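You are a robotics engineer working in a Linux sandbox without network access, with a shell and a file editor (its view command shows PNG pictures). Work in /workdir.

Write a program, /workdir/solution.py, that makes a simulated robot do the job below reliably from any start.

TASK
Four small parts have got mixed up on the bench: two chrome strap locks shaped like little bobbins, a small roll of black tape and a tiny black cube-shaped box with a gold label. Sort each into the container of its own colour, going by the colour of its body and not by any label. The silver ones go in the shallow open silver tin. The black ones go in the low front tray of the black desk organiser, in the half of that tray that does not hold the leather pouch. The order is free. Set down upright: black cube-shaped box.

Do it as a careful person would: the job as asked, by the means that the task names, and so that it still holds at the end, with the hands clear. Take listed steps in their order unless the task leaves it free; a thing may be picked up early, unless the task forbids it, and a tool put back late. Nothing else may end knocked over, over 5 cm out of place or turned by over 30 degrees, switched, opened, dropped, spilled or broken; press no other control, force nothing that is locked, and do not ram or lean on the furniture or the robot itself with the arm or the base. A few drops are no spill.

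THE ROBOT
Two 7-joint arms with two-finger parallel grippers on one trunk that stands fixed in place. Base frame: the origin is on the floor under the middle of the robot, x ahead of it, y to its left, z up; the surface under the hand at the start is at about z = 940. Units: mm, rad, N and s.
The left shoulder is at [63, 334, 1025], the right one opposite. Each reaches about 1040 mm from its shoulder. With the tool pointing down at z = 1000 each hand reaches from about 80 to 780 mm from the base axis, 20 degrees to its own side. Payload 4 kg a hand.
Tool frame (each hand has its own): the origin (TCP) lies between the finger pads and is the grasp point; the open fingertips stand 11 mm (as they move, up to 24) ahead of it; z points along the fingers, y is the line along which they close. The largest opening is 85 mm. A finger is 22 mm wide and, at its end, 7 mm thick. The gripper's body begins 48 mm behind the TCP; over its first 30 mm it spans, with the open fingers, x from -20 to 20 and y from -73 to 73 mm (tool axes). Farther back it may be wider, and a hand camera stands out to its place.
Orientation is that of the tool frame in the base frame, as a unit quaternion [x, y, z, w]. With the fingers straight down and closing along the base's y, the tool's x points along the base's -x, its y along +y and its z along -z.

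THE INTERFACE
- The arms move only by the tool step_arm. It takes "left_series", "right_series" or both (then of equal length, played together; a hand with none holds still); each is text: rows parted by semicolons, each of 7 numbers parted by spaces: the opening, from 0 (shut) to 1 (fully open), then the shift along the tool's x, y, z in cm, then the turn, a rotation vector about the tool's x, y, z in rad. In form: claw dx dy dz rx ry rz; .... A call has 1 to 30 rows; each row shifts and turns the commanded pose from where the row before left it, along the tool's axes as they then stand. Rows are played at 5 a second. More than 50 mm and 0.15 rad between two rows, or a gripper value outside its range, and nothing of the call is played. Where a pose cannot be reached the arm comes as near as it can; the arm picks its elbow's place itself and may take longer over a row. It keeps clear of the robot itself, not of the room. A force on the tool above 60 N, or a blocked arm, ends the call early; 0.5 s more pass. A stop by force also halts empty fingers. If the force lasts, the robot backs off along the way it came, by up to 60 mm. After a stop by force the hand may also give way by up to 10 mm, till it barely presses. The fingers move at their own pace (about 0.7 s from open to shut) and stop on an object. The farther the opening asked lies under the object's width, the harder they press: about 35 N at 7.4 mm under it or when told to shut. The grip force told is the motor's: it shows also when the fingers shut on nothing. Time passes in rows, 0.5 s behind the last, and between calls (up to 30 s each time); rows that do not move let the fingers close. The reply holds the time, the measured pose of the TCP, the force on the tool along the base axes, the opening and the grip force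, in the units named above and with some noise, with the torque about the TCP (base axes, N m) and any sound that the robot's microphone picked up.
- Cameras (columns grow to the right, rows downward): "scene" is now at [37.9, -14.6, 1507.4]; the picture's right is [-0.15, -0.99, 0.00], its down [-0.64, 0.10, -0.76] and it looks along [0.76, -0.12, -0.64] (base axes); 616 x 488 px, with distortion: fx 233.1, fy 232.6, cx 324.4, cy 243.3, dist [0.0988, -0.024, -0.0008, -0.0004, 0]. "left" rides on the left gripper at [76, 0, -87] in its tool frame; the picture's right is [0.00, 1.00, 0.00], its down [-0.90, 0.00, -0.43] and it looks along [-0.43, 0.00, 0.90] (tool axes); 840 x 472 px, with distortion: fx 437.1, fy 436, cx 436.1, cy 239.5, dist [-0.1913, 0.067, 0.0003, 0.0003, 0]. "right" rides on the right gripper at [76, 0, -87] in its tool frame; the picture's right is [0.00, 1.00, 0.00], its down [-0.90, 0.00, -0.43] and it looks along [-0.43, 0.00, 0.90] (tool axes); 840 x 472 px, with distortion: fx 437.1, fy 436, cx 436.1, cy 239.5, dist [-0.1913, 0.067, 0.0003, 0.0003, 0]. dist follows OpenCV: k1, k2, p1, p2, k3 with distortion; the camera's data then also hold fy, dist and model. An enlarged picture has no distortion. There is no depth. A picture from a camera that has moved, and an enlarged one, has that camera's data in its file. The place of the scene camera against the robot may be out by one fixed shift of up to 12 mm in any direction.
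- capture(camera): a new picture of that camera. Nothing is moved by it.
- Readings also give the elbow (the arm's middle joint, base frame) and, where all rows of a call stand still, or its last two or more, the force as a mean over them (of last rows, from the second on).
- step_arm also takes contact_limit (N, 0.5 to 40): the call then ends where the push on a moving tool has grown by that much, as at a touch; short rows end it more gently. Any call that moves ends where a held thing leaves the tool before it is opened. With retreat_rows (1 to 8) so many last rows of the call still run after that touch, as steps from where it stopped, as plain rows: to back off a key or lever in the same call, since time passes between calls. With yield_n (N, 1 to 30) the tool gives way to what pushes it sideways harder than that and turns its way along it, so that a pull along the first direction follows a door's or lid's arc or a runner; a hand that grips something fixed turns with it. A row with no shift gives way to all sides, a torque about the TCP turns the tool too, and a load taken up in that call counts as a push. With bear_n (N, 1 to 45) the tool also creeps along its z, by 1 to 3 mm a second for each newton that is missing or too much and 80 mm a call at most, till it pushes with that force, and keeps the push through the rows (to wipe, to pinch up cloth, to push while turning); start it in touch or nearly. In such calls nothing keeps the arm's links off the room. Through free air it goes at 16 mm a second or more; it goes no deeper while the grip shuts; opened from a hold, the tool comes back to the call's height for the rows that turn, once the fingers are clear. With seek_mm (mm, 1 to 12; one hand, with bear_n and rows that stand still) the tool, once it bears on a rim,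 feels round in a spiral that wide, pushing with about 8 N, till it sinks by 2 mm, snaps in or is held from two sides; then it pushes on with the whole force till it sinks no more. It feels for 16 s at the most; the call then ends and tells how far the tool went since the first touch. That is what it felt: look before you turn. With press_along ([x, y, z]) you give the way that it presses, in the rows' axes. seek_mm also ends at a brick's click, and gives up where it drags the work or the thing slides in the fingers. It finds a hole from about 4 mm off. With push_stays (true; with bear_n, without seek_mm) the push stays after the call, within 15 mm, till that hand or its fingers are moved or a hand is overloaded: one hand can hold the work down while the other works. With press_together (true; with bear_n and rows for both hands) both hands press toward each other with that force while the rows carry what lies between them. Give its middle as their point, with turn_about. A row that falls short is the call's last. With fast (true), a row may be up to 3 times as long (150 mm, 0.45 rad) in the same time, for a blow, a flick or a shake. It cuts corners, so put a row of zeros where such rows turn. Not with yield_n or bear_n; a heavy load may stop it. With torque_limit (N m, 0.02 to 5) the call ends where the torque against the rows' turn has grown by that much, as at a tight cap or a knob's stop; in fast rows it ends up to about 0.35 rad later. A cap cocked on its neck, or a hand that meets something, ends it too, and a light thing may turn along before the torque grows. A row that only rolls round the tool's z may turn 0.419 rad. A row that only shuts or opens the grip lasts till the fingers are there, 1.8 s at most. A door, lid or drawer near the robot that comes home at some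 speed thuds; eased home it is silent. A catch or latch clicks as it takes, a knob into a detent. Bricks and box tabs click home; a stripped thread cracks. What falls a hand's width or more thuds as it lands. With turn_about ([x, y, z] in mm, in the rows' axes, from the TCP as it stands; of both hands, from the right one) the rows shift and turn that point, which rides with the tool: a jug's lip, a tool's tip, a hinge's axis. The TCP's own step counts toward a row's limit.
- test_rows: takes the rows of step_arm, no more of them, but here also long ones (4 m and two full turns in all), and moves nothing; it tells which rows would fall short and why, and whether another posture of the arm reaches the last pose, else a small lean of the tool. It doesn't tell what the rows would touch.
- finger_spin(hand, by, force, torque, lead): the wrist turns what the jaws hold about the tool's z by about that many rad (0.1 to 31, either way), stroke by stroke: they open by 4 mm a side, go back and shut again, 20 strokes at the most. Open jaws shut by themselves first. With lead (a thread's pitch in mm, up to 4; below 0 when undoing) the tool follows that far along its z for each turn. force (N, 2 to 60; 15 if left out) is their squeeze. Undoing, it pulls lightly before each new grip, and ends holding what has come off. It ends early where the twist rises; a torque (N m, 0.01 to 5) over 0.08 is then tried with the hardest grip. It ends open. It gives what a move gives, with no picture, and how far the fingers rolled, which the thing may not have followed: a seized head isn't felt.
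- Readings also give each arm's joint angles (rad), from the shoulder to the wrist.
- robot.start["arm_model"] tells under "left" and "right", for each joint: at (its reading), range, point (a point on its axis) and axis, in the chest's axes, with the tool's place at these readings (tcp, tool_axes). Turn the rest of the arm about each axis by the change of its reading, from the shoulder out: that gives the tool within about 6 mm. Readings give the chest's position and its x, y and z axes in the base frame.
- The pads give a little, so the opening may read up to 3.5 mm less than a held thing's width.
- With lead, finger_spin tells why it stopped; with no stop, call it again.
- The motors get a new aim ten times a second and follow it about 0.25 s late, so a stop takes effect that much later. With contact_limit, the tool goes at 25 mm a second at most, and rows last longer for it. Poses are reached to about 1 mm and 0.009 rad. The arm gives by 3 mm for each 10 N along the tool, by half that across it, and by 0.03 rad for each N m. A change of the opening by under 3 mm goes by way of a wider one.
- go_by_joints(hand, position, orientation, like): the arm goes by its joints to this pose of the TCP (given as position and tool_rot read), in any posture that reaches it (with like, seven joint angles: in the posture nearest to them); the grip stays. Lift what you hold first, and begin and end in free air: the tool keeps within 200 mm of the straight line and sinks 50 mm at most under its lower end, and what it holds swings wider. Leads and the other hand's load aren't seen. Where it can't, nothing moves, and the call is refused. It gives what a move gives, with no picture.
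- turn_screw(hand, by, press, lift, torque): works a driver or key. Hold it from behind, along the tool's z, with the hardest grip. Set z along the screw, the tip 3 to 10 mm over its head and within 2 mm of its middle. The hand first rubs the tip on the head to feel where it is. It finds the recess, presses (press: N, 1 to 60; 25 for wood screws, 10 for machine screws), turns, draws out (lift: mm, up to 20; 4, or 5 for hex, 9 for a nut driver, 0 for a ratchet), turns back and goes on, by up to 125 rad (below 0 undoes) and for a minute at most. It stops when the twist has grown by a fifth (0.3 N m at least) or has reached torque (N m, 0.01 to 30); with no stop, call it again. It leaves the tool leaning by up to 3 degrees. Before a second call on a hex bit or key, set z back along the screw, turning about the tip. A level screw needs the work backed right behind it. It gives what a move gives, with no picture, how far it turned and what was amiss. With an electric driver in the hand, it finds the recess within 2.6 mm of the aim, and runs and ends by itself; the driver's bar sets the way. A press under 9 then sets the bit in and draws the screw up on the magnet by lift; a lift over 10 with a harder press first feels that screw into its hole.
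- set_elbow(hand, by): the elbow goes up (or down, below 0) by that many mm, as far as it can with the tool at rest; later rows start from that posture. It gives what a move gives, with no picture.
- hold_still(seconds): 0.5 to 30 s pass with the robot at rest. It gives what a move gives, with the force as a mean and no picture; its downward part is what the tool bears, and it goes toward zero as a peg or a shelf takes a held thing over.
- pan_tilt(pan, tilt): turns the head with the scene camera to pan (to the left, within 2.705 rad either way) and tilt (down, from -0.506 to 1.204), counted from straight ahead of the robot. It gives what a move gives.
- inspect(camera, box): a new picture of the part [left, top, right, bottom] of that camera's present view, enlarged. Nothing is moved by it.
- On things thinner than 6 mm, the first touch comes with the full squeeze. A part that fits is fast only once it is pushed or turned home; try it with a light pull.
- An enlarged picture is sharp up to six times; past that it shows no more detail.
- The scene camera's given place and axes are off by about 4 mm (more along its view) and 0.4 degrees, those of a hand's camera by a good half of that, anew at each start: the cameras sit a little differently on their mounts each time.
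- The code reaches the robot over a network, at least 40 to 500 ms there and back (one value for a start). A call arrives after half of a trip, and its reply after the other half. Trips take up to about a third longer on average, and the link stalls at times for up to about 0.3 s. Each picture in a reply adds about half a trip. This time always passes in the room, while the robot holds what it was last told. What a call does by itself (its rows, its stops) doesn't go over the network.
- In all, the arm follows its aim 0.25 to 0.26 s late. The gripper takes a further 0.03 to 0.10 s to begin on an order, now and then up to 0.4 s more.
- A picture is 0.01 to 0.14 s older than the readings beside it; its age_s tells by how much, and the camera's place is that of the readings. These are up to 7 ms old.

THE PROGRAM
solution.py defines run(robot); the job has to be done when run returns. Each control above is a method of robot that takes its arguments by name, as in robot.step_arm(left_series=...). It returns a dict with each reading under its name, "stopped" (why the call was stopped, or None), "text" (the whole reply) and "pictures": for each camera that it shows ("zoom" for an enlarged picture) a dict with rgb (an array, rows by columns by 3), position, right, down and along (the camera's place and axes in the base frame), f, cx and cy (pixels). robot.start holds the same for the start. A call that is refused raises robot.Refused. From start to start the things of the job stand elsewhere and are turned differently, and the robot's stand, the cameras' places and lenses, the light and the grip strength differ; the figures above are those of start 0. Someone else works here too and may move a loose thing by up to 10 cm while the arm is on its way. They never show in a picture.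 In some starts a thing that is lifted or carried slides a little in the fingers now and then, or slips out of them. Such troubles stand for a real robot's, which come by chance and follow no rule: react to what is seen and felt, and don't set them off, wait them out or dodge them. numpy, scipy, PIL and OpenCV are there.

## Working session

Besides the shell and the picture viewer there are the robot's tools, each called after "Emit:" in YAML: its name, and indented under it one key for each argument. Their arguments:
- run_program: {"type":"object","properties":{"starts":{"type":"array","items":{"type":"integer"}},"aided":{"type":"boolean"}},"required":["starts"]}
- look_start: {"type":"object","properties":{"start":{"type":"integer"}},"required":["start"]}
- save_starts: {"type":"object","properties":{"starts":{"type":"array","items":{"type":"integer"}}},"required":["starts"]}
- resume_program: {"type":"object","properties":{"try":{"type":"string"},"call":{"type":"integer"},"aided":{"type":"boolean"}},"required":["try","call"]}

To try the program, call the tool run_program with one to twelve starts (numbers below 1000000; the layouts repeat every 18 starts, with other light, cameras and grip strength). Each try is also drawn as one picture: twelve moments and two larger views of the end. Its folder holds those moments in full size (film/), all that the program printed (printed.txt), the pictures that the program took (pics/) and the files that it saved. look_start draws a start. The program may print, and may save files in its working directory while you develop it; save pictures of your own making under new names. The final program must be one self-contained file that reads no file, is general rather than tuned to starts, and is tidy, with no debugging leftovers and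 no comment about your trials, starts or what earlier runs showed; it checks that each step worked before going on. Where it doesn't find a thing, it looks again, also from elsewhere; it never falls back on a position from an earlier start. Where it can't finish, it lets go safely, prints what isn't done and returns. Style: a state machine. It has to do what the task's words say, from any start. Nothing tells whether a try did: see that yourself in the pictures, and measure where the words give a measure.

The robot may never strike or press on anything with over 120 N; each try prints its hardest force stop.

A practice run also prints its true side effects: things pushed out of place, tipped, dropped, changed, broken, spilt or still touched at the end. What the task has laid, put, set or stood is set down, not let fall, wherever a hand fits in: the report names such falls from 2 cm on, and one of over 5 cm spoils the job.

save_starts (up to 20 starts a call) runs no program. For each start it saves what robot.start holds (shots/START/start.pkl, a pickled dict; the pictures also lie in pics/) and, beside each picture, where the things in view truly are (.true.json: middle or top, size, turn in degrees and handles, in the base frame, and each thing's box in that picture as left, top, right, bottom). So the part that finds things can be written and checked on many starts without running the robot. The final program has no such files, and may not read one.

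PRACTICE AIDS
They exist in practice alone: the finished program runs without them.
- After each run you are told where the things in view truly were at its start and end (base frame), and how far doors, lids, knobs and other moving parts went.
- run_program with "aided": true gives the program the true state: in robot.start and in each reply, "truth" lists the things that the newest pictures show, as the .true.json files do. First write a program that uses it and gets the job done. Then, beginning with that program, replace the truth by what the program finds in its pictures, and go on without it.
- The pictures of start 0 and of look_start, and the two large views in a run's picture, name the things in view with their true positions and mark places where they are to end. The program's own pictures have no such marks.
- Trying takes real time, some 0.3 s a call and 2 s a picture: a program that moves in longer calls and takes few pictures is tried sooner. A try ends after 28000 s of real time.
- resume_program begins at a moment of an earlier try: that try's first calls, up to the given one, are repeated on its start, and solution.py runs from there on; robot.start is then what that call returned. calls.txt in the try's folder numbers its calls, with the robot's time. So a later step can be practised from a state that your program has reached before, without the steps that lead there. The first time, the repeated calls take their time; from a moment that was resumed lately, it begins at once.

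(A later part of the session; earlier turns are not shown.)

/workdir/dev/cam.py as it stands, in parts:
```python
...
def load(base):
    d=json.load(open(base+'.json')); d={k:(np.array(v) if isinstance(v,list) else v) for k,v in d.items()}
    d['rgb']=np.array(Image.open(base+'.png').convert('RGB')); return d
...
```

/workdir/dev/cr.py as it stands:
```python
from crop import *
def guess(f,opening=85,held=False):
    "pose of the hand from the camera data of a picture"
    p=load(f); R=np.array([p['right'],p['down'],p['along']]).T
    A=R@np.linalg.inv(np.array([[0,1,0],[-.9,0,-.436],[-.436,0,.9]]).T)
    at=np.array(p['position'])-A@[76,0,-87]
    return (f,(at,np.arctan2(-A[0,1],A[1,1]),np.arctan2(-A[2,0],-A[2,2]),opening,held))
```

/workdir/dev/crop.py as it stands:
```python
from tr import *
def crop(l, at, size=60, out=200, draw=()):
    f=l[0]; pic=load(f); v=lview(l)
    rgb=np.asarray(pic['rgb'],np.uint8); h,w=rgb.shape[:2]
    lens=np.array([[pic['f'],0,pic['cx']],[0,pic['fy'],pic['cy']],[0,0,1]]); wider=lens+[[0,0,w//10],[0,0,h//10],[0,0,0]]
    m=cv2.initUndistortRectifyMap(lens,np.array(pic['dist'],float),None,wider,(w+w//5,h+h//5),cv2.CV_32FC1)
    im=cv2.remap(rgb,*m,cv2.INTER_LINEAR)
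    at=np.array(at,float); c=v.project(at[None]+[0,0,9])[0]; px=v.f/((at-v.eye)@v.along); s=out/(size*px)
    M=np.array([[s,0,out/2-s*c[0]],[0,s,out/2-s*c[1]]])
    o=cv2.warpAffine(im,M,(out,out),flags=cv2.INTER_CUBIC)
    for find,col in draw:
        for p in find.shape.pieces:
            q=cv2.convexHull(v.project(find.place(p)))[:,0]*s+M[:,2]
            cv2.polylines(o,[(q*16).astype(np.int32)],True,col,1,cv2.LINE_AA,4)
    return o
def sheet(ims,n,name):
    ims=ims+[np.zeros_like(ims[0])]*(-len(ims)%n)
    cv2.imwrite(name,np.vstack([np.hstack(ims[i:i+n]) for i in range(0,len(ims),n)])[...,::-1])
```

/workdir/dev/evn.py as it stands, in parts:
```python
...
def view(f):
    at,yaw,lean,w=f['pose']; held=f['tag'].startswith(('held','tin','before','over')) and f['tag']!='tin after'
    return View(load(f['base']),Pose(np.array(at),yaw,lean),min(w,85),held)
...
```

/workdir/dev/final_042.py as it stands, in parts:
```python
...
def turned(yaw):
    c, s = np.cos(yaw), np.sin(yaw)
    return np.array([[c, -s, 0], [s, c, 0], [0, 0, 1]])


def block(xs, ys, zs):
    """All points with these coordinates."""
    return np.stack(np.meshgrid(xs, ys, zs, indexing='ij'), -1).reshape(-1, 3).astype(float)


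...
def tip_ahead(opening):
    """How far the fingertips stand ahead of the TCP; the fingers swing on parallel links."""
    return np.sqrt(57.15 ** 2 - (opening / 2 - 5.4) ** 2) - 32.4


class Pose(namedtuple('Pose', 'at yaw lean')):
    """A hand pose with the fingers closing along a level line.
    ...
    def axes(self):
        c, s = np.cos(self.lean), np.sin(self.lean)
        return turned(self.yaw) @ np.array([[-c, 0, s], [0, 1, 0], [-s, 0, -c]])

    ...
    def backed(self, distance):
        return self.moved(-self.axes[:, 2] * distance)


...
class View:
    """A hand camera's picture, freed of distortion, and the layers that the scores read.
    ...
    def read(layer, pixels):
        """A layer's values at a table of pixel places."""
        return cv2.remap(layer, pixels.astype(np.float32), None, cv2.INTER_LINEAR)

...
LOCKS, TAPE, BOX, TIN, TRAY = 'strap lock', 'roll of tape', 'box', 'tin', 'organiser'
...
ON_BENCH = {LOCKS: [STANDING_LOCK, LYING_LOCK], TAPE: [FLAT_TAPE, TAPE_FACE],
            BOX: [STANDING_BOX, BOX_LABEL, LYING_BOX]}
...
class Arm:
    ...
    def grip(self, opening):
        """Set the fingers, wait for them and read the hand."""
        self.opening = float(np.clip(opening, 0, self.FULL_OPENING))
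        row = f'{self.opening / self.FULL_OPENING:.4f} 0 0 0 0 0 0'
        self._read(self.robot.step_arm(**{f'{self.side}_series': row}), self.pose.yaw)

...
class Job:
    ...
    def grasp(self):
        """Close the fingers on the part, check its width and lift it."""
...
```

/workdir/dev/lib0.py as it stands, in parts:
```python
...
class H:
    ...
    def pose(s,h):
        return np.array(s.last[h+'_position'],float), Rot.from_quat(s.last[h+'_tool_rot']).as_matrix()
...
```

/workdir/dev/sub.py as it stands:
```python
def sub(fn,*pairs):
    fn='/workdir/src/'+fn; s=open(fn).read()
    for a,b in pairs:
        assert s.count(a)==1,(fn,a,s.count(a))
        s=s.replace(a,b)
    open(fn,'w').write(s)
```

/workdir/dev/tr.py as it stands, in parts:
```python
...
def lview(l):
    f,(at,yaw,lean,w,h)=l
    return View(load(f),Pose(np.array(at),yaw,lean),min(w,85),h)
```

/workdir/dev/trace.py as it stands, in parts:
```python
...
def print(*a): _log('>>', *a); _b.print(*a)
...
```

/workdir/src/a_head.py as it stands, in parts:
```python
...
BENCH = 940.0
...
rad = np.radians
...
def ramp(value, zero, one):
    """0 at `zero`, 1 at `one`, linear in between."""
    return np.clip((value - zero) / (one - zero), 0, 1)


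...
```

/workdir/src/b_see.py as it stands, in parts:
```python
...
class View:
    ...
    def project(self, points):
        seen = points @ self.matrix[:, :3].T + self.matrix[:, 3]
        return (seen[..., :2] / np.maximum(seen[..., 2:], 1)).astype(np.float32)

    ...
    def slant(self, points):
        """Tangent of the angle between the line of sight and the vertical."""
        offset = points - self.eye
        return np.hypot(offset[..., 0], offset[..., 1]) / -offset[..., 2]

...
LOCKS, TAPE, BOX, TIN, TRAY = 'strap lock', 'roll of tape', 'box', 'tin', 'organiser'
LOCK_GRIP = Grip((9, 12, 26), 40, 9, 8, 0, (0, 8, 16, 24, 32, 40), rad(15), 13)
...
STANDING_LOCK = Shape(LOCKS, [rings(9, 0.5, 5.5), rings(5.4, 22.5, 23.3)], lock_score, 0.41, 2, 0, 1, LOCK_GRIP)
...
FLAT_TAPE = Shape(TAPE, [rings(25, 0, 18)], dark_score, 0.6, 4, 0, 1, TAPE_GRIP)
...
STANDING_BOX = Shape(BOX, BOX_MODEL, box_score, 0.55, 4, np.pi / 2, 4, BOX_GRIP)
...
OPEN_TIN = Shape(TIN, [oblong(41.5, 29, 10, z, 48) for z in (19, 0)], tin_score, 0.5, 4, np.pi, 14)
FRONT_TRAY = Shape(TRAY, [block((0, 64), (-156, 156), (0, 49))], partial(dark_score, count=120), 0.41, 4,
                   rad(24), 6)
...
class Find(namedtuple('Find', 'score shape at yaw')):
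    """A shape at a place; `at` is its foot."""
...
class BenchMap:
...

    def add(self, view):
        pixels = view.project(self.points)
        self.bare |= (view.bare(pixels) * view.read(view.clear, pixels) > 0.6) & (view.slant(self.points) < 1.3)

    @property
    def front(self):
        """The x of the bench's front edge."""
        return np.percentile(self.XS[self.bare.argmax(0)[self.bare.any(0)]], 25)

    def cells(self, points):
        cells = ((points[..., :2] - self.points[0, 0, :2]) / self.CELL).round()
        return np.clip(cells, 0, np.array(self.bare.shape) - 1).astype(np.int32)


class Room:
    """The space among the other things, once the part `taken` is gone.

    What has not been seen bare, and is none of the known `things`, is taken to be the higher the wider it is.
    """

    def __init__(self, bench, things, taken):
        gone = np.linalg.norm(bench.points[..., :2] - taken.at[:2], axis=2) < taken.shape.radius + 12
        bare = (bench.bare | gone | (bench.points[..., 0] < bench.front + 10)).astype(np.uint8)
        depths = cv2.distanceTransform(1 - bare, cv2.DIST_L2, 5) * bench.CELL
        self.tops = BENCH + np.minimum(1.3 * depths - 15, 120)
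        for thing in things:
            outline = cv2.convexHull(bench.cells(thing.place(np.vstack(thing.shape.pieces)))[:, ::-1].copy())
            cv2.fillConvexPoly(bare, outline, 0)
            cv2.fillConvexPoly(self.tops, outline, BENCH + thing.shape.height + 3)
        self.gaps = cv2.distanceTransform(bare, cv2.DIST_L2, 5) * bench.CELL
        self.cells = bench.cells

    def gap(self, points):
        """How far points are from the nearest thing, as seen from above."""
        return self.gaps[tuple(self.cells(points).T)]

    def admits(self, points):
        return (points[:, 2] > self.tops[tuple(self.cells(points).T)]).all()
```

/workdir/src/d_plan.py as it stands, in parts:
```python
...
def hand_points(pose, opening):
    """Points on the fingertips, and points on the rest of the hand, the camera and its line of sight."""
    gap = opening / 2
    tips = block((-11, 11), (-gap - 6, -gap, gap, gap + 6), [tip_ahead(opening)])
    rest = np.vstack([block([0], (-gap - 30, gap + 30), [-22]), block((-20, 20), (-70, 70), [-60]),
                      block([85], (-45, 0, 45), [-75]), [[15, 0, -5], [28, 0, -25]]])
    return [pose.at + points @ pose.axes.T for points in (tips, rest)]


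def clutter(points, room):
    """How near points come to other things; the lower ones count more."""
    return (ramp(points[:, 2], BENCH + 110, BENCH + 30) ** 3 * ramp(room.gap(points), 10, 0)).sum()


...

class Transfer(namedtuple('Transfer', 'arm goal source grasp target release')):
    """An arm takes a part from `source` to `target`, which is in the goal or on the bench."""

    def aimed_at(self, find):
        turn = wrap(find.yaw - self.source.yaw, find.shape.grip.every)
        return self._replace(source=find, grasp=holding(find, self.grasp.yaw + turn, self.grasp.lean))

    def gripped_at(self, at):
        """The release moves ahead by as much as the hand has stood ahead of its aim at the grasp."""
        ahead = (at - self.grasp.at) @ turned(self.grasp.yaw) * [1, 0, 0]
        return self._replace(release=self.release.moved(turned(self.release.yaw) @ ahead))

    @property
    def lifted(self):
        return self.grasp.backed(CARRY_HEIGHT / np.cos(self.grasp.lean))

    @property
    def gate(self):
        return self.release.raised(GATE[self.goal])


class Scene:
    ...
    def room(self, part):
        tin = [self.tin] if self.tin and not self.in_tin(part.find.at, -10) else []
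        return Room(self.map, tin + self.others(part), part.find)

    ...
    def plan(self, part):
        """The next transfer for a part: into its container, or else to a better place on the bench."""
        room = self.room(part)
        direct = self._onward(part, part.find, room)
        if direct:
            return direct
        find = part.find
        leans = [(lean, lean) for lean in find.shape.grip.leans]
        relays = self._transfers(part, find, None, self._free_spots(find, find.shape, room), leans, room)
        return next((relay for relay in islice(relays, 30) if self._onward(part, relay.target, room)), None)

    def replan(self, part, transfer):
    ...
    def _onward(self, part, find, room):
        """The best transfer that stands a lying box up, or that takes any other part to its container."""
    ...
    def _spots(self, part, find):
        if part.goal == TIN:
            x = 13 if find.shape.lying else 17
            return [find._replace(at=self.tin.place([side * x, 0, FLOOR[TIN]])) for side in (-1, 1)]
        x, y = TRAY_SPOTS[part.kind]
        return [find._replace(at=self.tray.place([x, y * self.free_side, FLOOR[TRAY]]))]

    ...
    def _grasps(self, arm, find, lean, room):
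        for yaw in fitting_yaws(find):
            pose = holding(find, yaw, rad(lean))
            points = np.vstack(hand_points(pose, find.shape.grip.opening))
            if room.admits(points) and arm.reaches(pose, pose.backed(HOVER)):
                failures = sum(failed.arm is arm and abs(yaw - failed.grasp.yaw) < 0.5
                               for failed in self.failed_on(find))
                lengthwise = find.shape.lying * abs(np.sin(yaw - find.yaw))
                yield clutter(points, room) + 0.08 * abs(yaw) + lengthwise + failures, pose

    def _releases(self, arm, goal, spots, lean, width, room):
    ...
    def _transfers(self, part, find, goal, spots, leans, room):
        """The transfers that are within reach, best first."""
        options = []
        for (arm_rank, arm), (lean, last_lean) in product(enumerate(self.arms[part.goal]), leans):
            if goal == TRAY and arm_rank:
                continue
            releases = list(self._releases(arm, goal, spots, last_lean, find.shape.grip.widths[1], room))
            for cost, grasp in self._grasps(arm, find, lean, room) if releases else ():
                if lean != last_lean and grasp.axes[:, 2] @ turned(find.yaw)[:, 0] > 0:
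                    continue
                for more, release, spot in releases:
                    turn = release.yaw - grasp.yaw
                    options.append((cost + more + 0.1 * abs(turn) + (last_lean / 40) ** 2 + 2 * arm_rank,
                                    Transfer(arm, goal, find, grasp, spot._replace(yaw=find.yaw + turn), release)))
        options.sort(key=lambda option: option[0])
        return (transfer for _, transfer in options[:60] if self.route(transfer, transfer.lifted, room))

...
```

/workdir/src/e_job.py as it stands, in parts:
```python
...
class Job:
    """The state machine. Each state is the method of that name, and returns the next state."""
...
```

View /tmp/m.png

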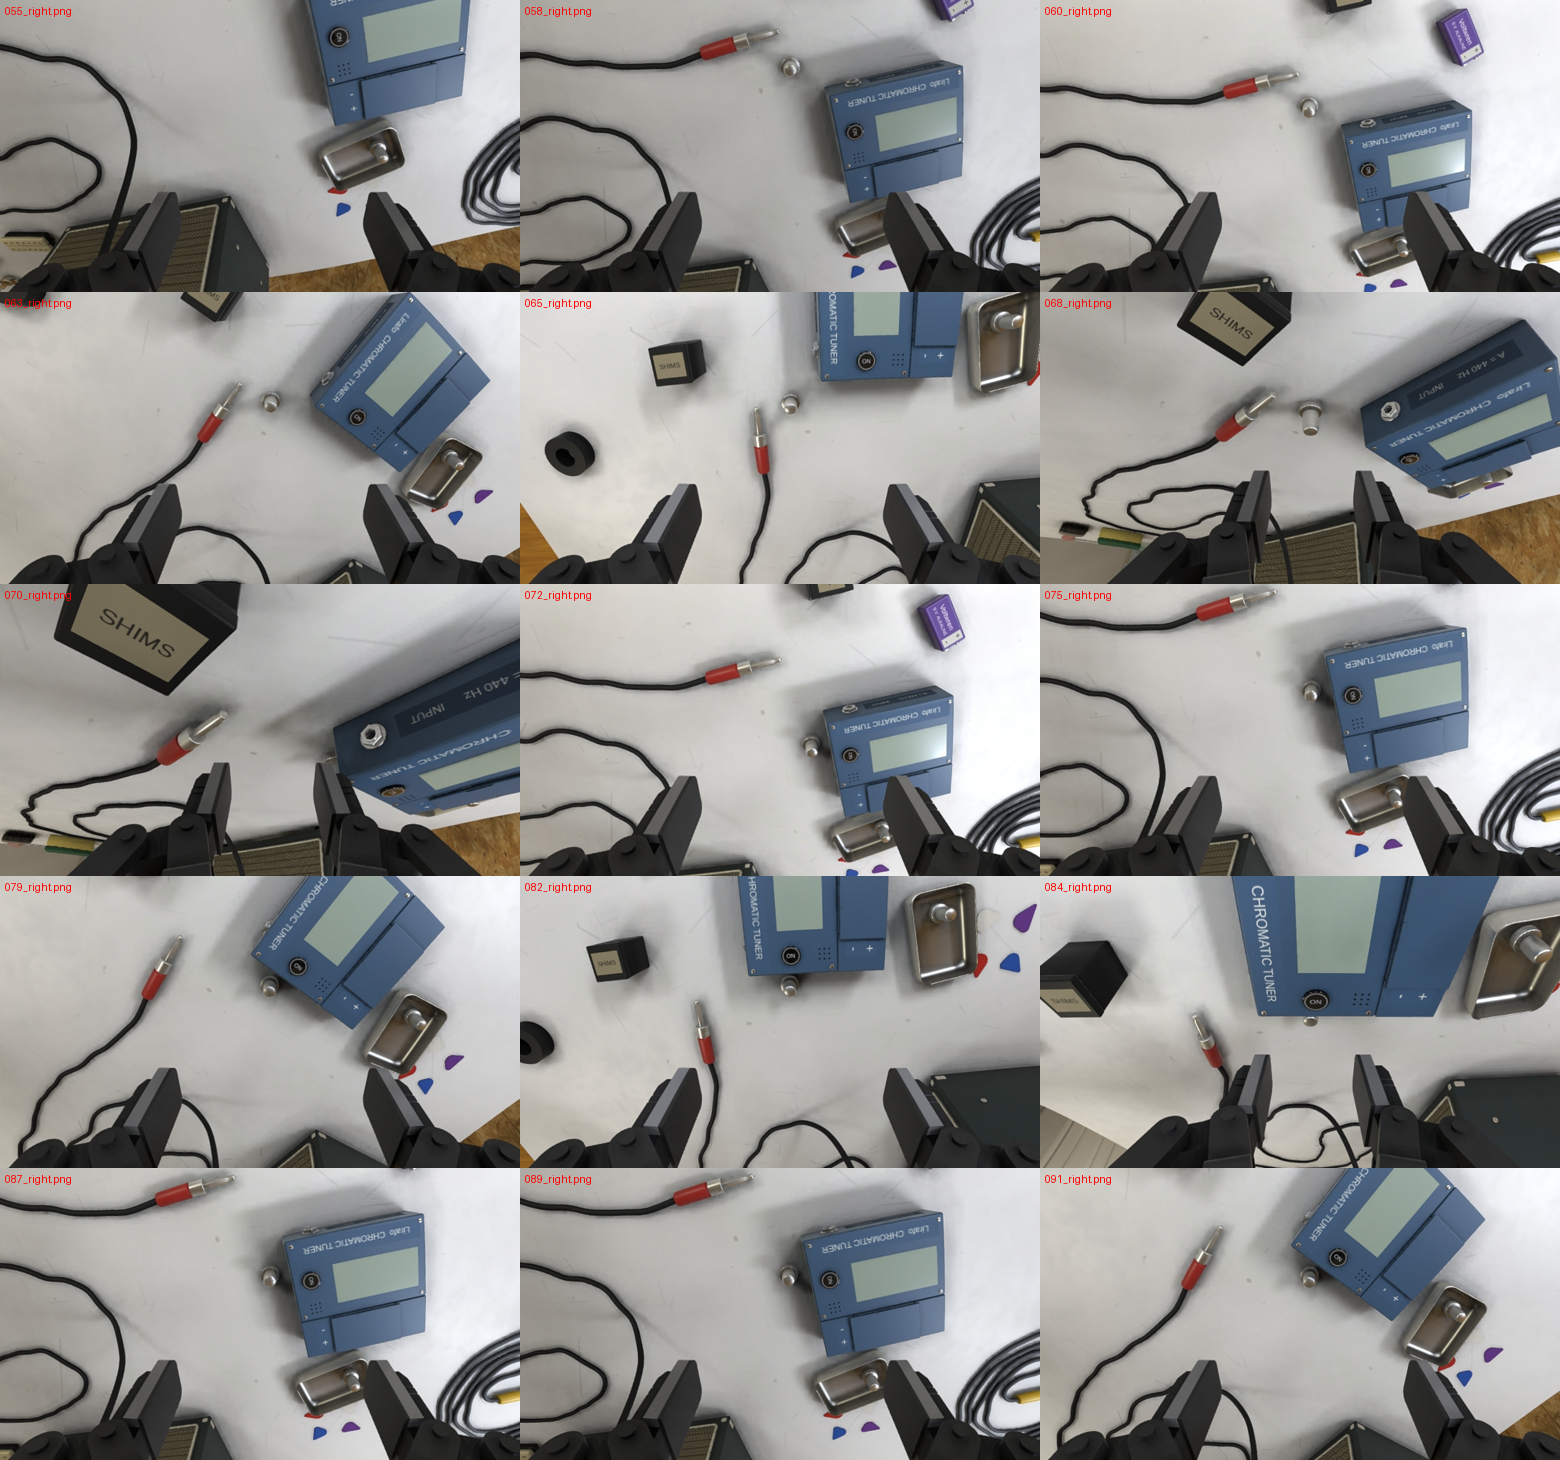

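```bash
cd /workdir/dev; cat > t213.py <<'E'
from cr import *
import pickle
class R:
    class Refused(Exception): pass
P='/workdir/runs/042_start213/pics/'
def build():
    rb=R(); rb.start=pickle.load(open(f'/workdir/shots/{213%18}/start.pkl','rb')); J=Job(rb); sc=J.scene
    for n,o,h in [(n,85,0) for n in '009 011 013 016 037 055 058 060 063 065 072 075 079 082'.split()]+[(n,40,0) for n in '019 021 040 042 068 070'.split()]+[('028',12,1),('030',12,1)]:
        sc.map.add(lview(guess(P+n+'_right',o,h)))
    sc.tin=Find(1,OPEN_TIN,np.array([818,-269,940.]),rad(103))
    sc.tray=Find(1,FRONT_TRAY,np.array([780,292,940.]),0); sc.free_side=-1
    for p,s,at in zip(sc.parts,(STANDING_LOCK,STANDING_LOCK,FLAT_TAPE,STANDING_BOX),([815,-250,944],[674,-314,940],[355,-359,940],[520,-270,940])): p.find=Find(1,s,np.array(at,float),0)
    return J,sc
if __name__=='__main__':
    J,sc=build()
    for n in '084 096 098 116 119 136 138 155 157 174 176'.split():
        l=guess(P+n+'_right')[1]; print(n,l[0].round(),np.degrees(l[1:3]).round())
    p=sc.parts[1]; room=sc.room(p)
    for arm in (J.right,J.left):
        for lean in LOCK_GRIP.leans:
            print(arm.side,lean,[(round(float(c),1),round(np.degrees(q.yaw))) for c,q in sorted(sc._grasps(arm,p.find,lean,room),key=lambda o:o[0])][:9],len(list(sc._releases(arm,TIN,sc._spots(p,p.find),lean,12,room))))
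    t=sc.plan(p); print(t.goal,t.grasp,t.release)
    im=np.dstack([sc.map.bare*255,np.clip((room.tops-BENCH)*5,0,255),(room.gaps>0)*120]).astype(np.uint8)
    c=room.cells(p.find.at); im[c[0],c[1]]=(0,0,255)
    cv2.imwrite('/tmp/a.png',cv2.resize(im[100:200,40:160][::-1,::-1],None,fx=6,fy=6,interpolation=0))
E
python3 t213.py; cd ..; python3 - <<'E'
from PIL import Image
m=Image.new('RGB',(1500,600)); m.paste(Image.open('/tmp/a.png'),(0,0))
for i,n in enumerate(('098','119','138','157')): m.paste(Image.open(f'runs/042_start213/pics/{n}_right.png').resize((390,220)),(720+390*(i%2),260*(i//2)))
m.save('/tmp/m.png')
E
```

```text
084 [ 674. -272. 1042.] [-90.  23.]
096 [ 675. -261. 1037.] [-90.  32.]
098 [ 675. -285.  999.] [-90.  31.]
116 [ 628. -288. 1037.] [-30.  32.]
119 [ 649. -301.  999.] [-30.  31.]
136 [ 627. -290. 1037.] [-30.  31.]
138 [ 649. -301.  999.] [-30.  31.]
155 [ 653. -277. 1041.] [-60.  23.]
157 [ 663. -295. 1001.] [-60.  23.]
174 [ 675. -311. 1108.] [-93.  -0.]
176 [ 628. -286. 1038.] [-30.  32.]
right 0 [(1.1, -270), (1.3, -90), (2.0, -285), (2.0, -300), (2.2, -255), (2.2, -105), (2.2, -120), (2.3, -240), (2.3, -75)] 0
right 8 [(1.1, -270), (1.6, -90), (2.0, -255), (2.0, -285), (2.4, -300), (2.5, -105), (2.6, -120), (2.7, -240), (2.8, -60)] 0
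right 16 [(1.1, -270), (2.0, -255), (2.0, -285), (2.3, -90), (2.5, -300), (2.9, -60), (3.0, -105), (3.2, -45), (3.3, -75)] 0
right 24 [(1.1, -270), (1.6, -285), (2.6, -300), (2.7, -90), (3.3, -45), (3.5, -60), (3.5, -75), (4.2, -15), (4.4, -30)] 4
right 32 [(1.1, -270), (1.6, -285), (2.6, -300), (3.1, -90), (3.9, -75), (4.1, -45), (4.2, -60), (4.4, -30), (4.4, -15)] 7
right 40 [(0.4, -270), (1.7, -285), (2.6, -300), (3.7, -90), (4.1, -45), (4.5, -15), (4.5, -75), (4.7, -30), (4.7, -60)] 7
left 0 [] 0
left 8 [] 0
left 16 [] 0
left 24 [] 0
left 32 [] 0
left 40 [(4.7, -30)] 0
tin Pose(at=array([ 674.  , -303.93,  975.08]), yaw=np.float64(-1.5707963267948966), lean=np.float64(0.4188790204786391)) Pose(at=array([ 813.11, -280.53,  979.08]), yaw=np.float64(-0.5235987755982988), lean=np.float64(0.4188790204786391))
```

View /tmp/m.png

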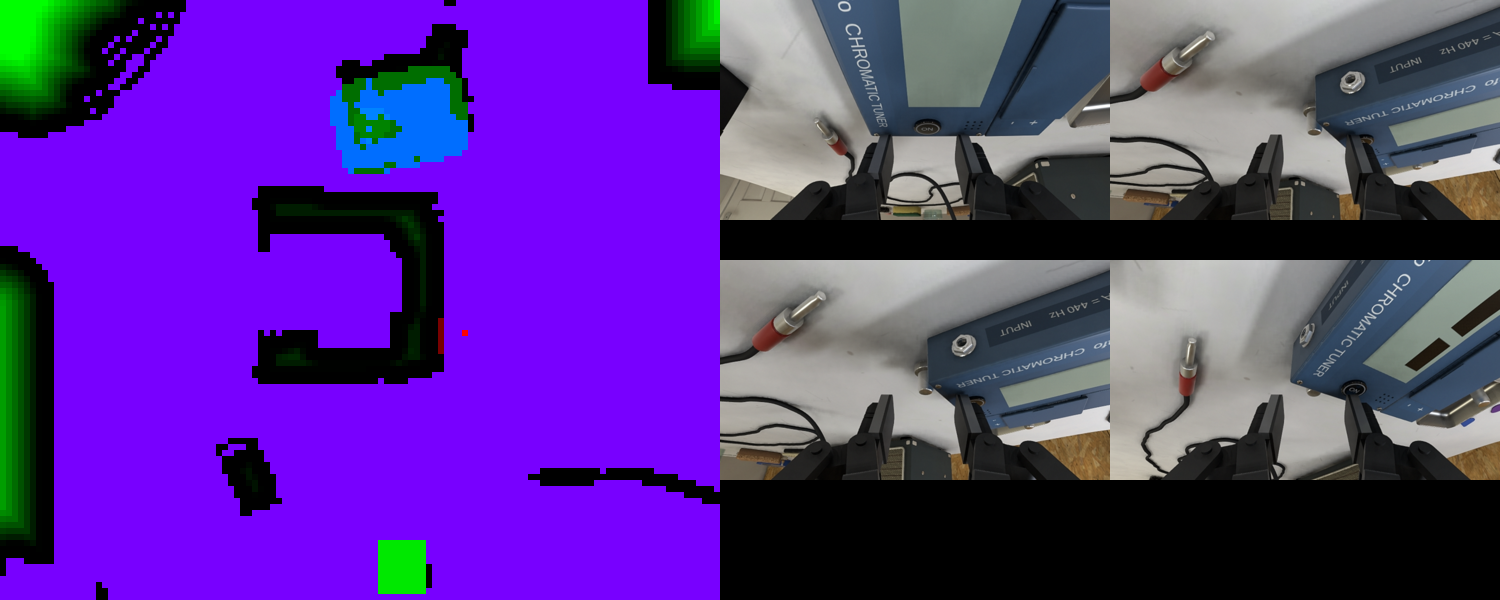

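```bash
cd /workdir; python3 - <<'E'
import json,glob
for s in (15,7):
    seen={}
    for f in glob.glob(f'shots/{s}/pics/*.true.json')+glob.glob(f'shots/{s}/*.true.json'):
        t=json.load(open(f)); t=t.get('things',t) if isinstance(t,dict) else t
        for x in t:
            if 'centre' in x and x['centre'][1]<80 and x['centre'][0]<900: seen[x['name']+str(x['centre'])]=x
    for x in seen.values(): print(s,x['name'],x['centre'],x.get('size'),x.get('yaw'),x.get('foot_top_z'))
E
grep -l -i "tuner" runs/*/*.json runs/*/pics/*.true.json 2>/dev/null | head -3; sed -n 1,30p dev/data.py
```

```text
15 chrome strap lock [439.0, -156.0, 952.0] [18.0, 18.0, 24.0] 11.0 [940.0, 964.0]
15 pick tin [818.0, -269.0, 950.0] [85.0, 60.0, 20.0] 103.0 [940.0, 960.0]
15 chrome strap lock [471.0, -299.0, 952.0] [18.0, 18.0, 24.0] -176.0 [940.0, 964.0]
15 roll of black tape [355.0, -359.0, 949.0] [50.0, 50.0, 18.0] 20.0 [940.0, 958.0]
15 black shim box [520.0, -270.0, 959.0] [32.0, 32.0, 38.0] 0.0 [940.0, 978.0]
7 chrome strap lock [413.0, -178.0, 952.0] [18.0, 18.0, 24.0] 159.0 [940.0, 964.0]
7 pick tin [590.0, -85.0, 950.0] [85.0, 60.0, 20.0] 104.0 [940.0, 960.0]
7 chrome strap lock [314.0, -318.0, 952.0] [18.0, 18.0, 24.0] -79.0 [940.0, 964.0]
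7 roll of black tape [229.0, -239.0, 949.0] [50.0, 50.0, 18.0] 58.0 [940.0, 958.0]
7 black shim box [470.0, -270.0, 959.0] [32.0, 32.0, 38.0] 0.0 [940.0, 978.0]
7 guitar tone knob [519.0, 68.0, 1004.0] None None None
runs/005_start0/truthlog.json
runs/006_start1/truthlog.json
runs/006_start2/truthlog.json
import json,glob,os,numpy as np
from cam import load
def frames(run):
    L=json.load(open(run+'/truthlog.json'))
    ps=sorted(p[:-4] for p in glob.glob(run+'/pics/*.png') if not os.path.basename(p).startswith('000'))
    assert len(ps)==len(L),(run,len(ps),len(L))
    return [dict(e,base=p,run=run) for e,p in zip(L,ps)]
RUNS=[r for r in sorted(glob.glob('/workdir/runs/00[5678]_start*')) if os.path.exists(r+'/truthlog.json')]
def allframes():
    out=[]
    for r in RUNS: out+=frames(r)
    return out
```

```bash
cd /workdir; python3 - <<'E'
import json,glob,collections
D=collections.defaultdict(dict)
for f in sorted(glob.glob('runs/00[5678]_start*/truthlog.json')):
    s=int(f.split('start')[1].split('/')[0])%18
    for e in json.load(open(f)):
        t=e.get('truth') or []; t=t.get('things',t) if isinstance(t,dict) else t
        for x in t:
            if x.get('size') and 'centre' in x and x['centre'][1]<120 and 100<x['centre'][0]<950 and len(x['size'])==3: D[s].setdefault(x['name'],x)
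print(sorted(D))
for n,x in D[15].items(): print(n,x['centre'],x['size'],x['yaw'],x.get('foot_top_z'))
print([ (s,[x['centre'] for n,x in D[s].items() if 'chromatic' in n or n.endswith('tuner') and 'fine' not in n]) for s in sorted(D)])
import pickle; pickle.dump(dict(D),open('/tmp/things.pkl','wb'))
E
```

```text
[0, 1, 2, 3, 4, 5, 6, 7, 8, 9, 10, 11, 12, 13, 14, 15, 16, 17]
chrome strap lock [439.0, -156.0, 952.0] [18.0, 18.0, 24.0] 11.0 [940.0, 964.0]
pick tin [818.0, -269.0, 950.0] [85.0, 60.0, 20.0] 103.0 [940.0, 960.0]
roll of black tape [355.0, -359.0, 949.0] [50.0, 50.0, 18.0] 20.0 [940.0, 958.0]
black shim box [520.0, -270.0, 959.0] [32.0, 32.0, 38.0] 0.0 [940.0, 978.0]
black shim box lid [520.0, -270.0, 981.0] [32.0, 32.0, 6.0] 0.0 [978.0, 984.0]
purple block battery [580.0, -170.0, 948.0] [48.0, 26.0, 17.0] 20.0 [940.0, 957.0]
red pick [869.0, -302.0, 941.0] [21.0, 26.0, 1.0] 0.0 [940.0, 941.0]
white pick [872.0, -256.0, 941.0] [21.0, 26.0, 1.0] 100.0 [940.0, 941.0]
purple pick [912.0, -254.0, 941.0] [21.0, 26.0, 1.0] 150.0 [940.0, 941.0]
blue bench tuner [698.0, -235.0, 958.0] [120.0, 115.0, 36.0] -90.0 [940.0, 976.0]
blue pick [911.0, -302.0, 941.0] [21.0, 26.0, 1.0] 50.0 [940.0, 941.0]
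red lead plug [580.0, -358.0, 947.0] [14.0, 14.0, 74.0] 0.0 [940.0, 954.0]
black pliers [745.0, 106.0, 945.0] [129.0, 35.0, 13.0] -90.0 [939.0, 951.0]
blue lead plug [812.0, 42.0, 947.0] [14.0, 14.0, 74.0] 0.0 [940.0, 954.0]
[(0, [[648.0, -185.0, 958.0]]), (1, [[598.0, -235.0, 958.0]]), (2, [[648.0, -235.0, 958.0]]), (3, [[648.0, -235.0, 958.0]]), (4, [[598.0, -235.0, 958.0]]), (5, [[598.0, -185.0, 958.0]]), (6, [[698.0, -185.0, 958.0]]), (7, [[648.0, -235.0, 958.0]]), (8, [[598.0, -185.0, 958.0]]), (9, [[598.0, -185.0, 958.0]]), (10, [[648.0, -135.0, 958.0]]), (11, [[648.0, -185.0, 958.0]]), (12, [[698.0, -185.0, 958.0]]), (13, [[648.0, -135.0, 958.0]]), (14, [[648.0, -185.0, 958.0]]), (15, [[698.0, -235.0, 958.0]]), (16, [[698.0, -185.0, 958.0]]), (17, [[648.0, -185.0, 958.0]])]
```

```bash
cd /workdir/dev; cat > mc.py <<'E'
import sys,os,glob,pickle,time
from cr import *
if len(sys.argv)>1: exec(open(sys.argv[1]).read())
from multiprocessing import Pool
TH=pickle.load(open('/tmp/things.pkl','rb'))
class R:
    class Refused(Exception): pass
def truth(s):
    import json
    out={}
    for f in glob.glob(f'/workdir/shots/{s}/pics/*.true.json')+glob.glob(f'/workdir/shots/{s}/*.true.json'):
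        t=json.load(open(f)); t=t.get('things',t) if isinstance(t,dict) else t
        for x in t:
            if x['name']=='chrome strap lock': out[tuple(x['centre'])]=x
    return list(out.values())
def build(s):
    rb=R(); rb.start=pickle.load(open(f'/workdir/shots/{s}/start.pkl','rb')); J=Job(rb); sc=J.scene
    d=glob.glob(f'/workdir/runs/04[12]_start{198+s}')[0]
    for f in sorted(glob.glob(d+'/pics/*_right.png'))[1:5]:
        l=guess(f[:-4]); sc.map.add(View(load(l[0]),Pose(*l[1][:3]),85,False))
    bare,P,tin,tray=pickle.load(open(f'/tmp/scene{s}.pkl','rb'))
    for p,(at,yaw) in zip(sc.parts,P): p.find=Find(1,ON_BENCH[p.kind][0],at,yaw)
    sc.tin=Find(1,OPEN_TIN,*tin); sc.tray=Find(1,FRONT_TRAY,*tray); sc.free_side=-1
    return J,sc
def boxes(s,sc,part):
    B=[(n,np.array(x['centre'][:2]),np.array(x['size'][:2])/2 if 'plug' not in n else np.array([7,37]),rad(x['yaw']),x['foot_top_z'][1]) for n,x in TH[s].items() if any(k in n for k in ('bench tuner','battery','red lead plug'))]
    B.append(('tin',sc.tin.at[:2],np.array([42.5,30]),sc.tin.yaw,960))
    for p in sc.parts:
        if p is not part and not p.done:
            r={LOCKS:8,TAPE:22,BOX:16}[p.kind]; B.append((p.kind,p.find.at[:2],np.array([r,r]),0,940+p.find.shape.height))
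    return B
def dist(b,pts):
    q=abs((pts[:,:2]-b[1])@turned(b[3])[:2,:2])-b[2]; q=np.c_[q,pts[:,2]-b[4]]
    return np.linalg.norm(np.maximum(q,0),axis=1)+np.minimum(q.max(1),0)
def hand(o):
    g=o/2; t=tip_ahead(o); P=[]
    for z in np.linspace(t,-48,14):
        w=np.interp(-z,[-t,-5,2,22,48],[7,10,20,35,45]); h=np.interp(-z,[0,22,48],[11,14,20])
        P.append(block((-h,0,h),(g,g+w/2,g+w,-g,-g-w/2,-g-w),[z]))
    P.append(block((-20,20),np.arange(-70,71,20),(-48,-70))); P.append(block((60,95),(-45,0,45),(-70,)))
    return np.vstack(P)
def hit(t,B):
    H=hand(t.source.shape.grip.opening); pts=np.vstack([(q:=t.grasp.backed(d)).at+H@q.axes.T for d in (0,10,20,40)])
    return min((dist(b,pts).min(),b[0]) for b in B)
def job(s):
    rng=np.random.default_rng(s); J,sc=build(s); out=[]; base=''
    for k,p in enumerate(sc.parts):
        f0=p.find; B=boxes(s,sc,p)
        for n in range(13 if k<2 else 4):
            if n:
                while True:
                    u=rng.uniform(0,1)*(n>6); at=f0.at*(1-u)+sc.tin.at*u+np.r_[rng.uniform(-80,80,2),0]
                    g=min(dist(b,at[None]).min() for b in B)-f0.shape.radius
                    if 8<g<(25 if k<2 else 60) and at[0]>sc.map.front+30 and sc.map.bare[tuple(sc.map.cells(at))]: break
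                    if rng.random()<.002: at=f0.at; break
                p.find=f0._replace(at=at)
            t0=time.process_time(); t=sc.plan(p); dt=time.process_time()-t0
            if not n: T=t
            h=hit(t,B) if t else (np.nan,'')
            out.append((s,k,n,p.find.at.round(),t and t.goal is None,h,dt,t and (round(np.degrees(t.grasp.yaw)),round(np.degrees(t.grasp.lean))),t and getattr(t,'risk',0)))
        p.find=T.target if T.goal else f0; p.done=True
    return out
if __name__=='__main__':
    O=sum(Pool(2).map(job,range(18)),[])
    for s in range(18): print(s,' '.join(f"{o[7]}{'r'*o[4]} {o[5][0]:.0f} [{o[8]:.1f}]" for o in O if o[0]==s and o[2]==0))
    M=[o for o in O if o[2]]
    print(len(M),'none',sum(o[4] is None for o in M),'relay',sum(bool(o[4]) for o in M),'hits<0',sum(o[5][0]<0 for o in M),'<2',sum(o[5][0]<2 for o in M),'cpu max',round(max(o[6] for o in O),1))
    for o in M:
        if not o[5][0]>=0: print(o[:5],round(o[5][0],1),o[5][1],o[7],o[8] and round(o[8],1))
E
time python3 mc.py ../dev/final_042.py > /tmp/mc_old.txt; head -19 /tmp/mc_old.txt; tail -n +20 /tmp/mc_old.txt | sed 's/array//; s/np.float64//g' | head -30
```

```text
0 (0, 8) 69 [0.0] (15, 0) 60 [0.0] (0, 14) 123 [0.0] (0, 14) 44 [0.0]
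1 (-15, 0) 33 [0.0] (-15, 0) 152 [0.0] (0, 14) 78 [0.0] (0, 18) 43 [0.0]
2 (0, 8) 27 [0.0] (0, 16) 26 [0.0] (0, 14) 168 [0.0] (0, 22) 44 [0.0]
3 (-45, 0) 32 [0.0] (-30, 0) 33 [0.0] (-45, 17) 24 [0.0] (0, 22) 44 [0.0]
4 (-30, 0) 26 [0.0] (-30, 0) 52 [0.0] (90, 14) 109 [0.0] (0, 18) 42 [0.0]
5 (-15, 8) 23 [0.0] (0, 8) 62 [0.0] (0, 14) 162 [0.0] (0, 14) 42 [0.0]
6 (-15, 16) 33 [0.0] (0, 16) 31 [0.0] (0, 17) 154 [0.0] (1, 22) 43 [0.0]
7 (-75, 0) 53 [0.0] (-75, 0) 64 [0.0] (0, 14) 211 [0.0] (0, 22) 43 [0.0]
8 (-90, 0) 46 [0.0] (-90, 0) 19 [0.0] (0, 14) 204 [0.0] (0, 14) 41 [0.0]
9 (15, 0) 33 [0.0] (-15, 8) 108 [0.0] (0, 14) 84 [0.0] (1, 14) 40 [0.0]
10 (-75, 16) 17 [0.0] (15, 16) 56 [0.0] (0, 14) 125 [0.0] (0, 14) 39 [0.0]
11 (-30, 8) 28 [0.0] (-30, 8) 51 [0.0] (0, 14) 191 [0.0] (0, 14) 42 [0.0]
12 (-15, 8) 28 [0.0] (0, 16) 42 [0.0] (15, 20) 179 [0.0] (0, 22) 52 [0.0]
13 (0, 16) 14 [0.0] (-255, 16) 42 [0.0] (0, 14) 122 [0.0] (0, 14) 42 [0.0]
14 (0, 8) 145 [0.0] (0, 8) 41 [0.0] (60, 14) 52 [0.0] (0, 14) 41 [0.0]
15 (-30, 24) 96 [0.0] (-15, 24) 14 [0.0] (-30, 20) 111 [0.0] (0, 30) 46 [0.0]
16 (0, 24) 21 [0.0] (-15, 24) 112 [0.0] (30, 20) 168 [0.0] (0, 22) 44 [0.0]
17 (-30, 8) 70 [0.0] (-30, 8) 16 [0.0] (0, 14) 97 [0.0] (0, 14) 41 [0.0]
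540 none 0 relay 7 hits<0 27 <2 39 cpu max 1.2
(1, 3, 3, ([ 489., -289.,  940.]), False) -3.4 red lead plug (0, 30) 0
(2, 0, 3, ([ 332., -264.,  940.]), False) -0.5 strap lock (-135, 16) 0
(2, 3, 3, ([ 541., -280.,  940.]), True) -2.3 blue bench tuner (270, 26) 0
(3, 0, 12, ([ 579., -154.,  940.]), False) -1.3 purple block battery (-90, 8) 0
(4, 0, 8, ([ 526., -149.,  940.]), False) -1.8 purple block battery (-30, 0) 0
(5, 1, 12, ([ 685., -143.,  940.]), False) -0.9 blue bench tuner (-30, 8) 0
(6, 0, 7, ([735.,  11., 940.]), False) -0.7 tin (15, 16) 0
(6, 0, 8, ([ 656., -103.,  940.]), False) -6.6 blue bench tuner (-30, 16) 0
(6, 0, 10, ([ 758., -100.,  940.]), False) -0.9 tin (-45, 32) 0
(6, 0, 11, ([ 749., -102.,  940.]), False) -1.9 tin (-45, 32) 0
(7, 3, 2, ([ 543., -217.,  940.]), False) -1.4 purple block battery (0, 22) 0
(8, 1, 2, ([ 378., -252.,  940.]), False) -4.7 box (-60, 0) 0
(8, 1, 9, ([ 469., -171.,  940.]), False) -0.9 box (-60, 0) 0
(10, 1, 7, ([571., -36., 940.]), False) -1.1 purple block battery (-75, 16) 0
(10, 3, 1, ([ 527., -117.,  940.]), False) -5.4 purple block battery (0, 14) 0
(13, 0, 9, ([561., -97., 940.]), False) -0.7 purple block battery (-15, 16) 0
(13, 1, 3, ([561., -39., 940.]), False) -7.2 purple block battery (-15, 16) 0
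(13, 1, 7, ([657., -35., 940.]), False) -2.3 blue bench tuner (-300, 32) 0
(13, 1, 9, ([565., -43., 940.]), False) -6.9 purple block battery (-15, 16) 0
(13, 1, 12, ([667., -51., 940.]), False) -9.0 blue bench tuner (15, 24) 0
(13, 3, 3, ([ 521., -187.,  940.]), False) -0.4 red lead plug (0, 14) 0
(15, 0, 9, ([ 774., -317.,  940.]), False) -9.4 blue bench tuner (-15, 40) 0
(15, 0, 12, ([ 750., -323.,  940.]), False) -6.4 blue bench tuner (-15, 24) 0
(15, 1, 3, ([ 484., -317.,  940.]), False) -1.0 box (-30, 24) 0
(15, 1, 6, ([ 527., -319.,  940.]), False) -0.7 box (-105, 24) 0
(15, 1, 8, ([ 560., -267.,  940.]), False) -6.9 box (-30, 24) 0
(15, 1, 12, ([ 728., -327.,  940.]), False) -3.3 blue bench tuner (-60, 24) 0
real	2m32.931s
user	4m58.913s
sys	0m1.289s
```

```bash
cd /workdir/dev; python3 - <<'E'
from sub import sub
sub('b_see.py',
("""    def add(self, view):
        pixels = view.project(self.points)
        self.bare |= (view.bare(pixels) * view.read(view.clear, pixels) > 0.6) & (view.slant(self.points) < 1.3)
""","""    def add(self, view):
        \"\"\"Take in a view, but not its small pale patches, which may be a display or a label on something.\"\"\"
        pixels = view.project(self.points)
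        pale = view.bare(pixels) * view.read(view.clear, pixels) > 0.6
        _, patches = cv2.connectedComponents(pale.astype(np.uint8), connectivity=4)
        areas = np.bincount(patches.ravel())[patches] * self.CELL ** 2
        self.bare |= pale & (areas > 7000) & (view.slant(self.points) < 1.3)
"""),
("""    What has not been seen bare, and is none of the known `things`, is taken to be the higher the wider it is.
""","""    What has not been seen bare, and is none of the known `things`, is taken to be the higher the wider it is:
    at least a flat mound (`tops`), and likely a block with steep sides (`blocks`).
"""),
("""        self.gaps = cv2.distanceTransform(bare""","""        widths = cv2.dilate(depths, np.ones((11, 11), np.uint8)) * (depths > 0)
        self.blocks = np.maximum(self.tops, BENCH + np.minimum(1.5 * widths, 38))
        self.gaps = cv2.distanceTransform(bare"""),
("""    def admits(self, points):
""","""    def danger(self, points):
        \"\"\"From 0 to 1, how likely it is that one of the points meets something.\"\"\"
        return ramp(self.blocks[tuple(self.cells(points).T)] - points[:, 2], 0, 8).max()

    def admits(self, points):
"""))
sub('d_plan.py',
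("""    rest = np.vstack([block([0], (-gap - 30, gap + 30), [-22]),""","""    rest = np.vstack([block([0], (-gap - 30, gap + 30), [-22]),"""),
("""def clutter(points, room):""","""def finger_points(pose, opening):
    \"\"\"Points on the edges of the fingers and their links, here and on the way down.\"\"\"
    gap = opening / 2
    points = np.vstack([block((-13, 0, 13), (-gap - thick, -gap, gap, gap + thick), [z])
                        for z, thick in ((tip_ahead(opening), 9), (5, 14), (-8, 26), (-22, 36))])
    return pose.at + points @ pose.axes.T


def clutter(points, room):"""),
("""'arm goal source grasp target release')):
    \"\"\"An arm takes a part from `source` to `target`, which is in the goal or on the bench.\"\"\"
""","""'arm goal source grasp target release risk')):
    \"\"\"An arm takes a part from `source` to `target`, which is in the goal or on the bench.

    The `risk` grows with the danger that the fingers meet something, and with earlier failures of this grasp.
    \"\"\"
"""),
("""        \"\"\"The next transfer for a part: into its container, or else to a better place on the bench.\"\"\"
""","""        \"\"\"The next transfer for a part: into its container, or, if that is safer, to a better place on the bench.\"\"\"
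"""),
("""        if direct:
            return direct
""","""        if direct and direct.risk < 1:
            return direct
"""),
("""        return next((relay for relay in islice(relays, 30) if self._onward(part, relay.target, room)), None)
""","""        return next((relay for relay in islice(relays, 30) if (not direct or relay.risk < direct.risk - 0.9)
                     and self._onward(part, relay.target, room)), direct)
"""),
("""                lengthwise = find.shape.lying * abs(np.sin(yaw - find.yaw))
                yield clutter(points, room) + 0.08 * abs(yaw) + lengthwise + failures, pose
""","""                risk = failures + 3 * room.danger(finger_points(pose, find.shape.grip.opening))
                lengthwise = find.shape.lying * abs(np.sin(yaw - find.yaw))
                yield risk + clutter(points, room) + 0.08 * abs(yaw) + lengthwise, risk, pose
"""),
("for cost, grasp in self._grasps","for cost, risk, grasp in self._grasps"),
("""                    turn = release.yaw - grasp.yaw
                    options.append((cost + more + 0.1 * abs(turn) + (last_lean / 40) ** 2 + 2 * arm_rank,
                                    Transfer(arm, goal, find, grasp, spot._replace(yaw=find.yaw + turn), release)))
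""","""                    turn = release.yaw - grasp.yaw
                    target = spot._replace(yaw=find.yaw + turn)
                    options.append((cost + more + 0.1 * abs(turn) + (last_lean / 40) ** 2 + 2 * arm_rank,
                                    Transfer(arm, goal, find, grasp, target, release, risk)))
"""))
E
sed -i 's/for c,q in sorted(sc._grasps/for c,_,q in sorted(sc._grasps/' t213.py; python3 t213.py | tail -13; time python3 mc.py > /tmp/mc_new.txt; head -19 /tmp/mc_new.txt; tail -n +20 /tmp/mc_new.txt | sed 's/array//; s/np.float64//g' | head -30
```

```text
right 0 [(1.1, -270), (1.3, -90), (5.0, -285), (5.0, -300), (5.2, -255), (5.2, -105), (5.2, -120), (5.3, -240), (5.3, -75)] 0
right 8 [(1.1, -270), (1.7, -90), (5.0, -255), (5.0, -285), (5.4, -300), (5.6, -105), (5.6, -120), (5.7, -240), (5.8, -60)] 0
right 16 [(1.1, -270), (5.0, -255), (5.0, -285), (5.3, -90), (5.5, -300), (5.9, -60), (6.1, -105), (6.3, -75), (6.3, -45)] 0
right 24 [(1.1, -270), (1.6, -285), (5.6, -300), (5.9, -90), (6.6, -60), (6.6, -45), (6.7, -75), (7.4, -15), (7.5, -30)] 4
right 32 [(1.1, -270), (1.6, -285), (5.6, -300), (6.6, -90), (7.3, -75), (7.4, -15), (7.4, -45), (7.5, -60), (7.5, -30)] 6
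right 40 [(0.4, -270), (1.7, -285), (5.6, -300), (7.5, -15), (7.5, -45), (7.8, -90), (8.0, -30), (8.2, -60), (8.3, -75)] 3
left 0 [] 0
left 8 [] 0
left 16 [] 0
left 24 [] 0
left 32 [] 0
left 40 [(8.0, -30)] 0
None Pose(at=array([ 674.  , -314.  ,  972.75]), yaw=np.float64(-4.71238898038469), lean=np.float64(0.0)) Pose(at=array([ 345.  , -200.  ,  972.75]), yaw=np.float64(-4.71238898038469), lean=np.float64(0.0))
0 (0, 8) 69 [0.0] (15, 0) 60 [0.0] (0, 14) 123 [0.0] (0, 14) 44 [0.0]
1 (-15, 0) 33 [0.0] (-15, 0) 152 [0.0] (0, 14) 78 [0.0] (0, 18) 43 [0.0]
2 (0, 8) 27 [0.0] (0, 16) 26 [0.0] (0, 14) 168 [0.0] (0, 22) 44 [0.0]
3 (-45, 0) 32 [0.0] (-30, 0) 33 [0.0] (-45, 17) 24 [0.0] (0, 22) 44 [0.0]
4 (-30, 0) 26 [0.0] (-30, 0) 52 [0.0] (90, 14) 109 [0.0] (0, 18) 42 [0.0]
5 (-15, 8) 23 [0.0] (0, 8) 62 [0.0] (0, 14) 162 [0.0] (0, 14) 42 [0.0]
6 (-15, 16) 33 [0.0] (0, 16) 31 [0.0] (0, 17) 154 [0.0] (1, 22) 43 [0.0]
7 (-75, 0) 53 [0.0] (-75, 0) 64 [0.0] (0, 14) 211 [0.0] (0, 22) 43 [0.0]
8 (-90, 0) 46 [0.0] (-90, 0) 19 [0.0] (0, 14) 204 [0.0] (0, 14) 41 [0.0]
9 (15, 0) 33 [0.0] (-15, 8) 108 [0.0] (0, 14) 84 [0.0] (1, 14) 40 [0.0]
10 (-75, 16) 17 [0.0] (15, 16) 56 [0.0] (0, 14) 125 [0.0] (0, 14) 39 [0.0]
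11 (-30, 8) 28 [0.0] (-30, 8) 51 [0.0] (0, 14) 191 [0.0] (0, 14) 42 [0.0]
12 (-15, 8) 28 [0.0] (0, 16) 42 [0.0] (15, 20) 179 [0.0] (0, 22) 52 [0.0]
13 (0, 16) 14 [0.0] (-255, 16) 42 [0.0] (0, 14) 122 [0.0] (0, 14) 42 [0.0]
14 (0, 8) 145 [0.0] (0, 8) 41 [0.0] (60, 14) 52 [0.0] (0, 14) 41 [0.0]
15 (-30, 24) 96 [0.0] (-15, 24) 14 [0.0] (-30, 20) 111 [0.0] (0, 30) 46 [0.0]
16 (0, 24) 21 [0.0] (-15, 24) 112 [0.0] (30, 20) 168 [0.0] (0, 22) 44 [0.0]
17 (-30, 8) 70 [0.0] (-30, 8) 16 [0.0] (0, 14) 97 [0.0] (0, 14) 41 [0.0]
540 none 0 relay 29 hits<0 13 <2 24 cpu max 2.4
(1, 3, 3, ([ 489., -289.,  940.]), False) -3.4 red lead plug (0, 30) 0.0
(2, 0, 6, ([ 314., -272.,  940.]), False) -0.6 strap lock (-195, 32) 1.1
(3, 0, 12, ([ 579., -154.,  940.]), False) -1.1 purple block battery (-90, 16) 0.0
(5, 0, 11, ([ 513., -145.,  940.]), False) -0.6 purple block battery (-15, 24) 0.0
(5, 1, 12, ([ 685., -143.,  940.]), False) -0.9 blue bench tuner (-30, 8) 3.0
(6, 0, 7, ([735.,  11., 940.]), False) -0.7 tin (15, 16) 3.0
(6, 0, 10, ([ 758., -100.,  940.]), False) -0.9 tin (-45, 32) 3.0
(6, 0, 11, ([ 749., -102.,  940.]), False) -1.9 tin (-45, 32) 3.0
(7, 3, 2, ([ 543., -217.,  940.]), True) -0.6 blue bench tuner (270, 18) 0.5
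(13, 1, 7, ([657., -35., 940.]), False) -1.6 blue bench tuner (30, 24) 3.0
(13, 1, 12, ([667., -51., 940.]), False) -9.0 blue bench tuner (15, 24) 3.0
(13, 3, 3, ([ 521., -187.,  940.]), False) -0.4 red lead plug (0, 14) 0.0
(15, 0, 9, ([ 774., -317.,  940.]), False) -9.4 blue bench tuner (-15, 40) 3.0
real	2m43.035s
user	5m12.931s
sys	0m1.183s
```

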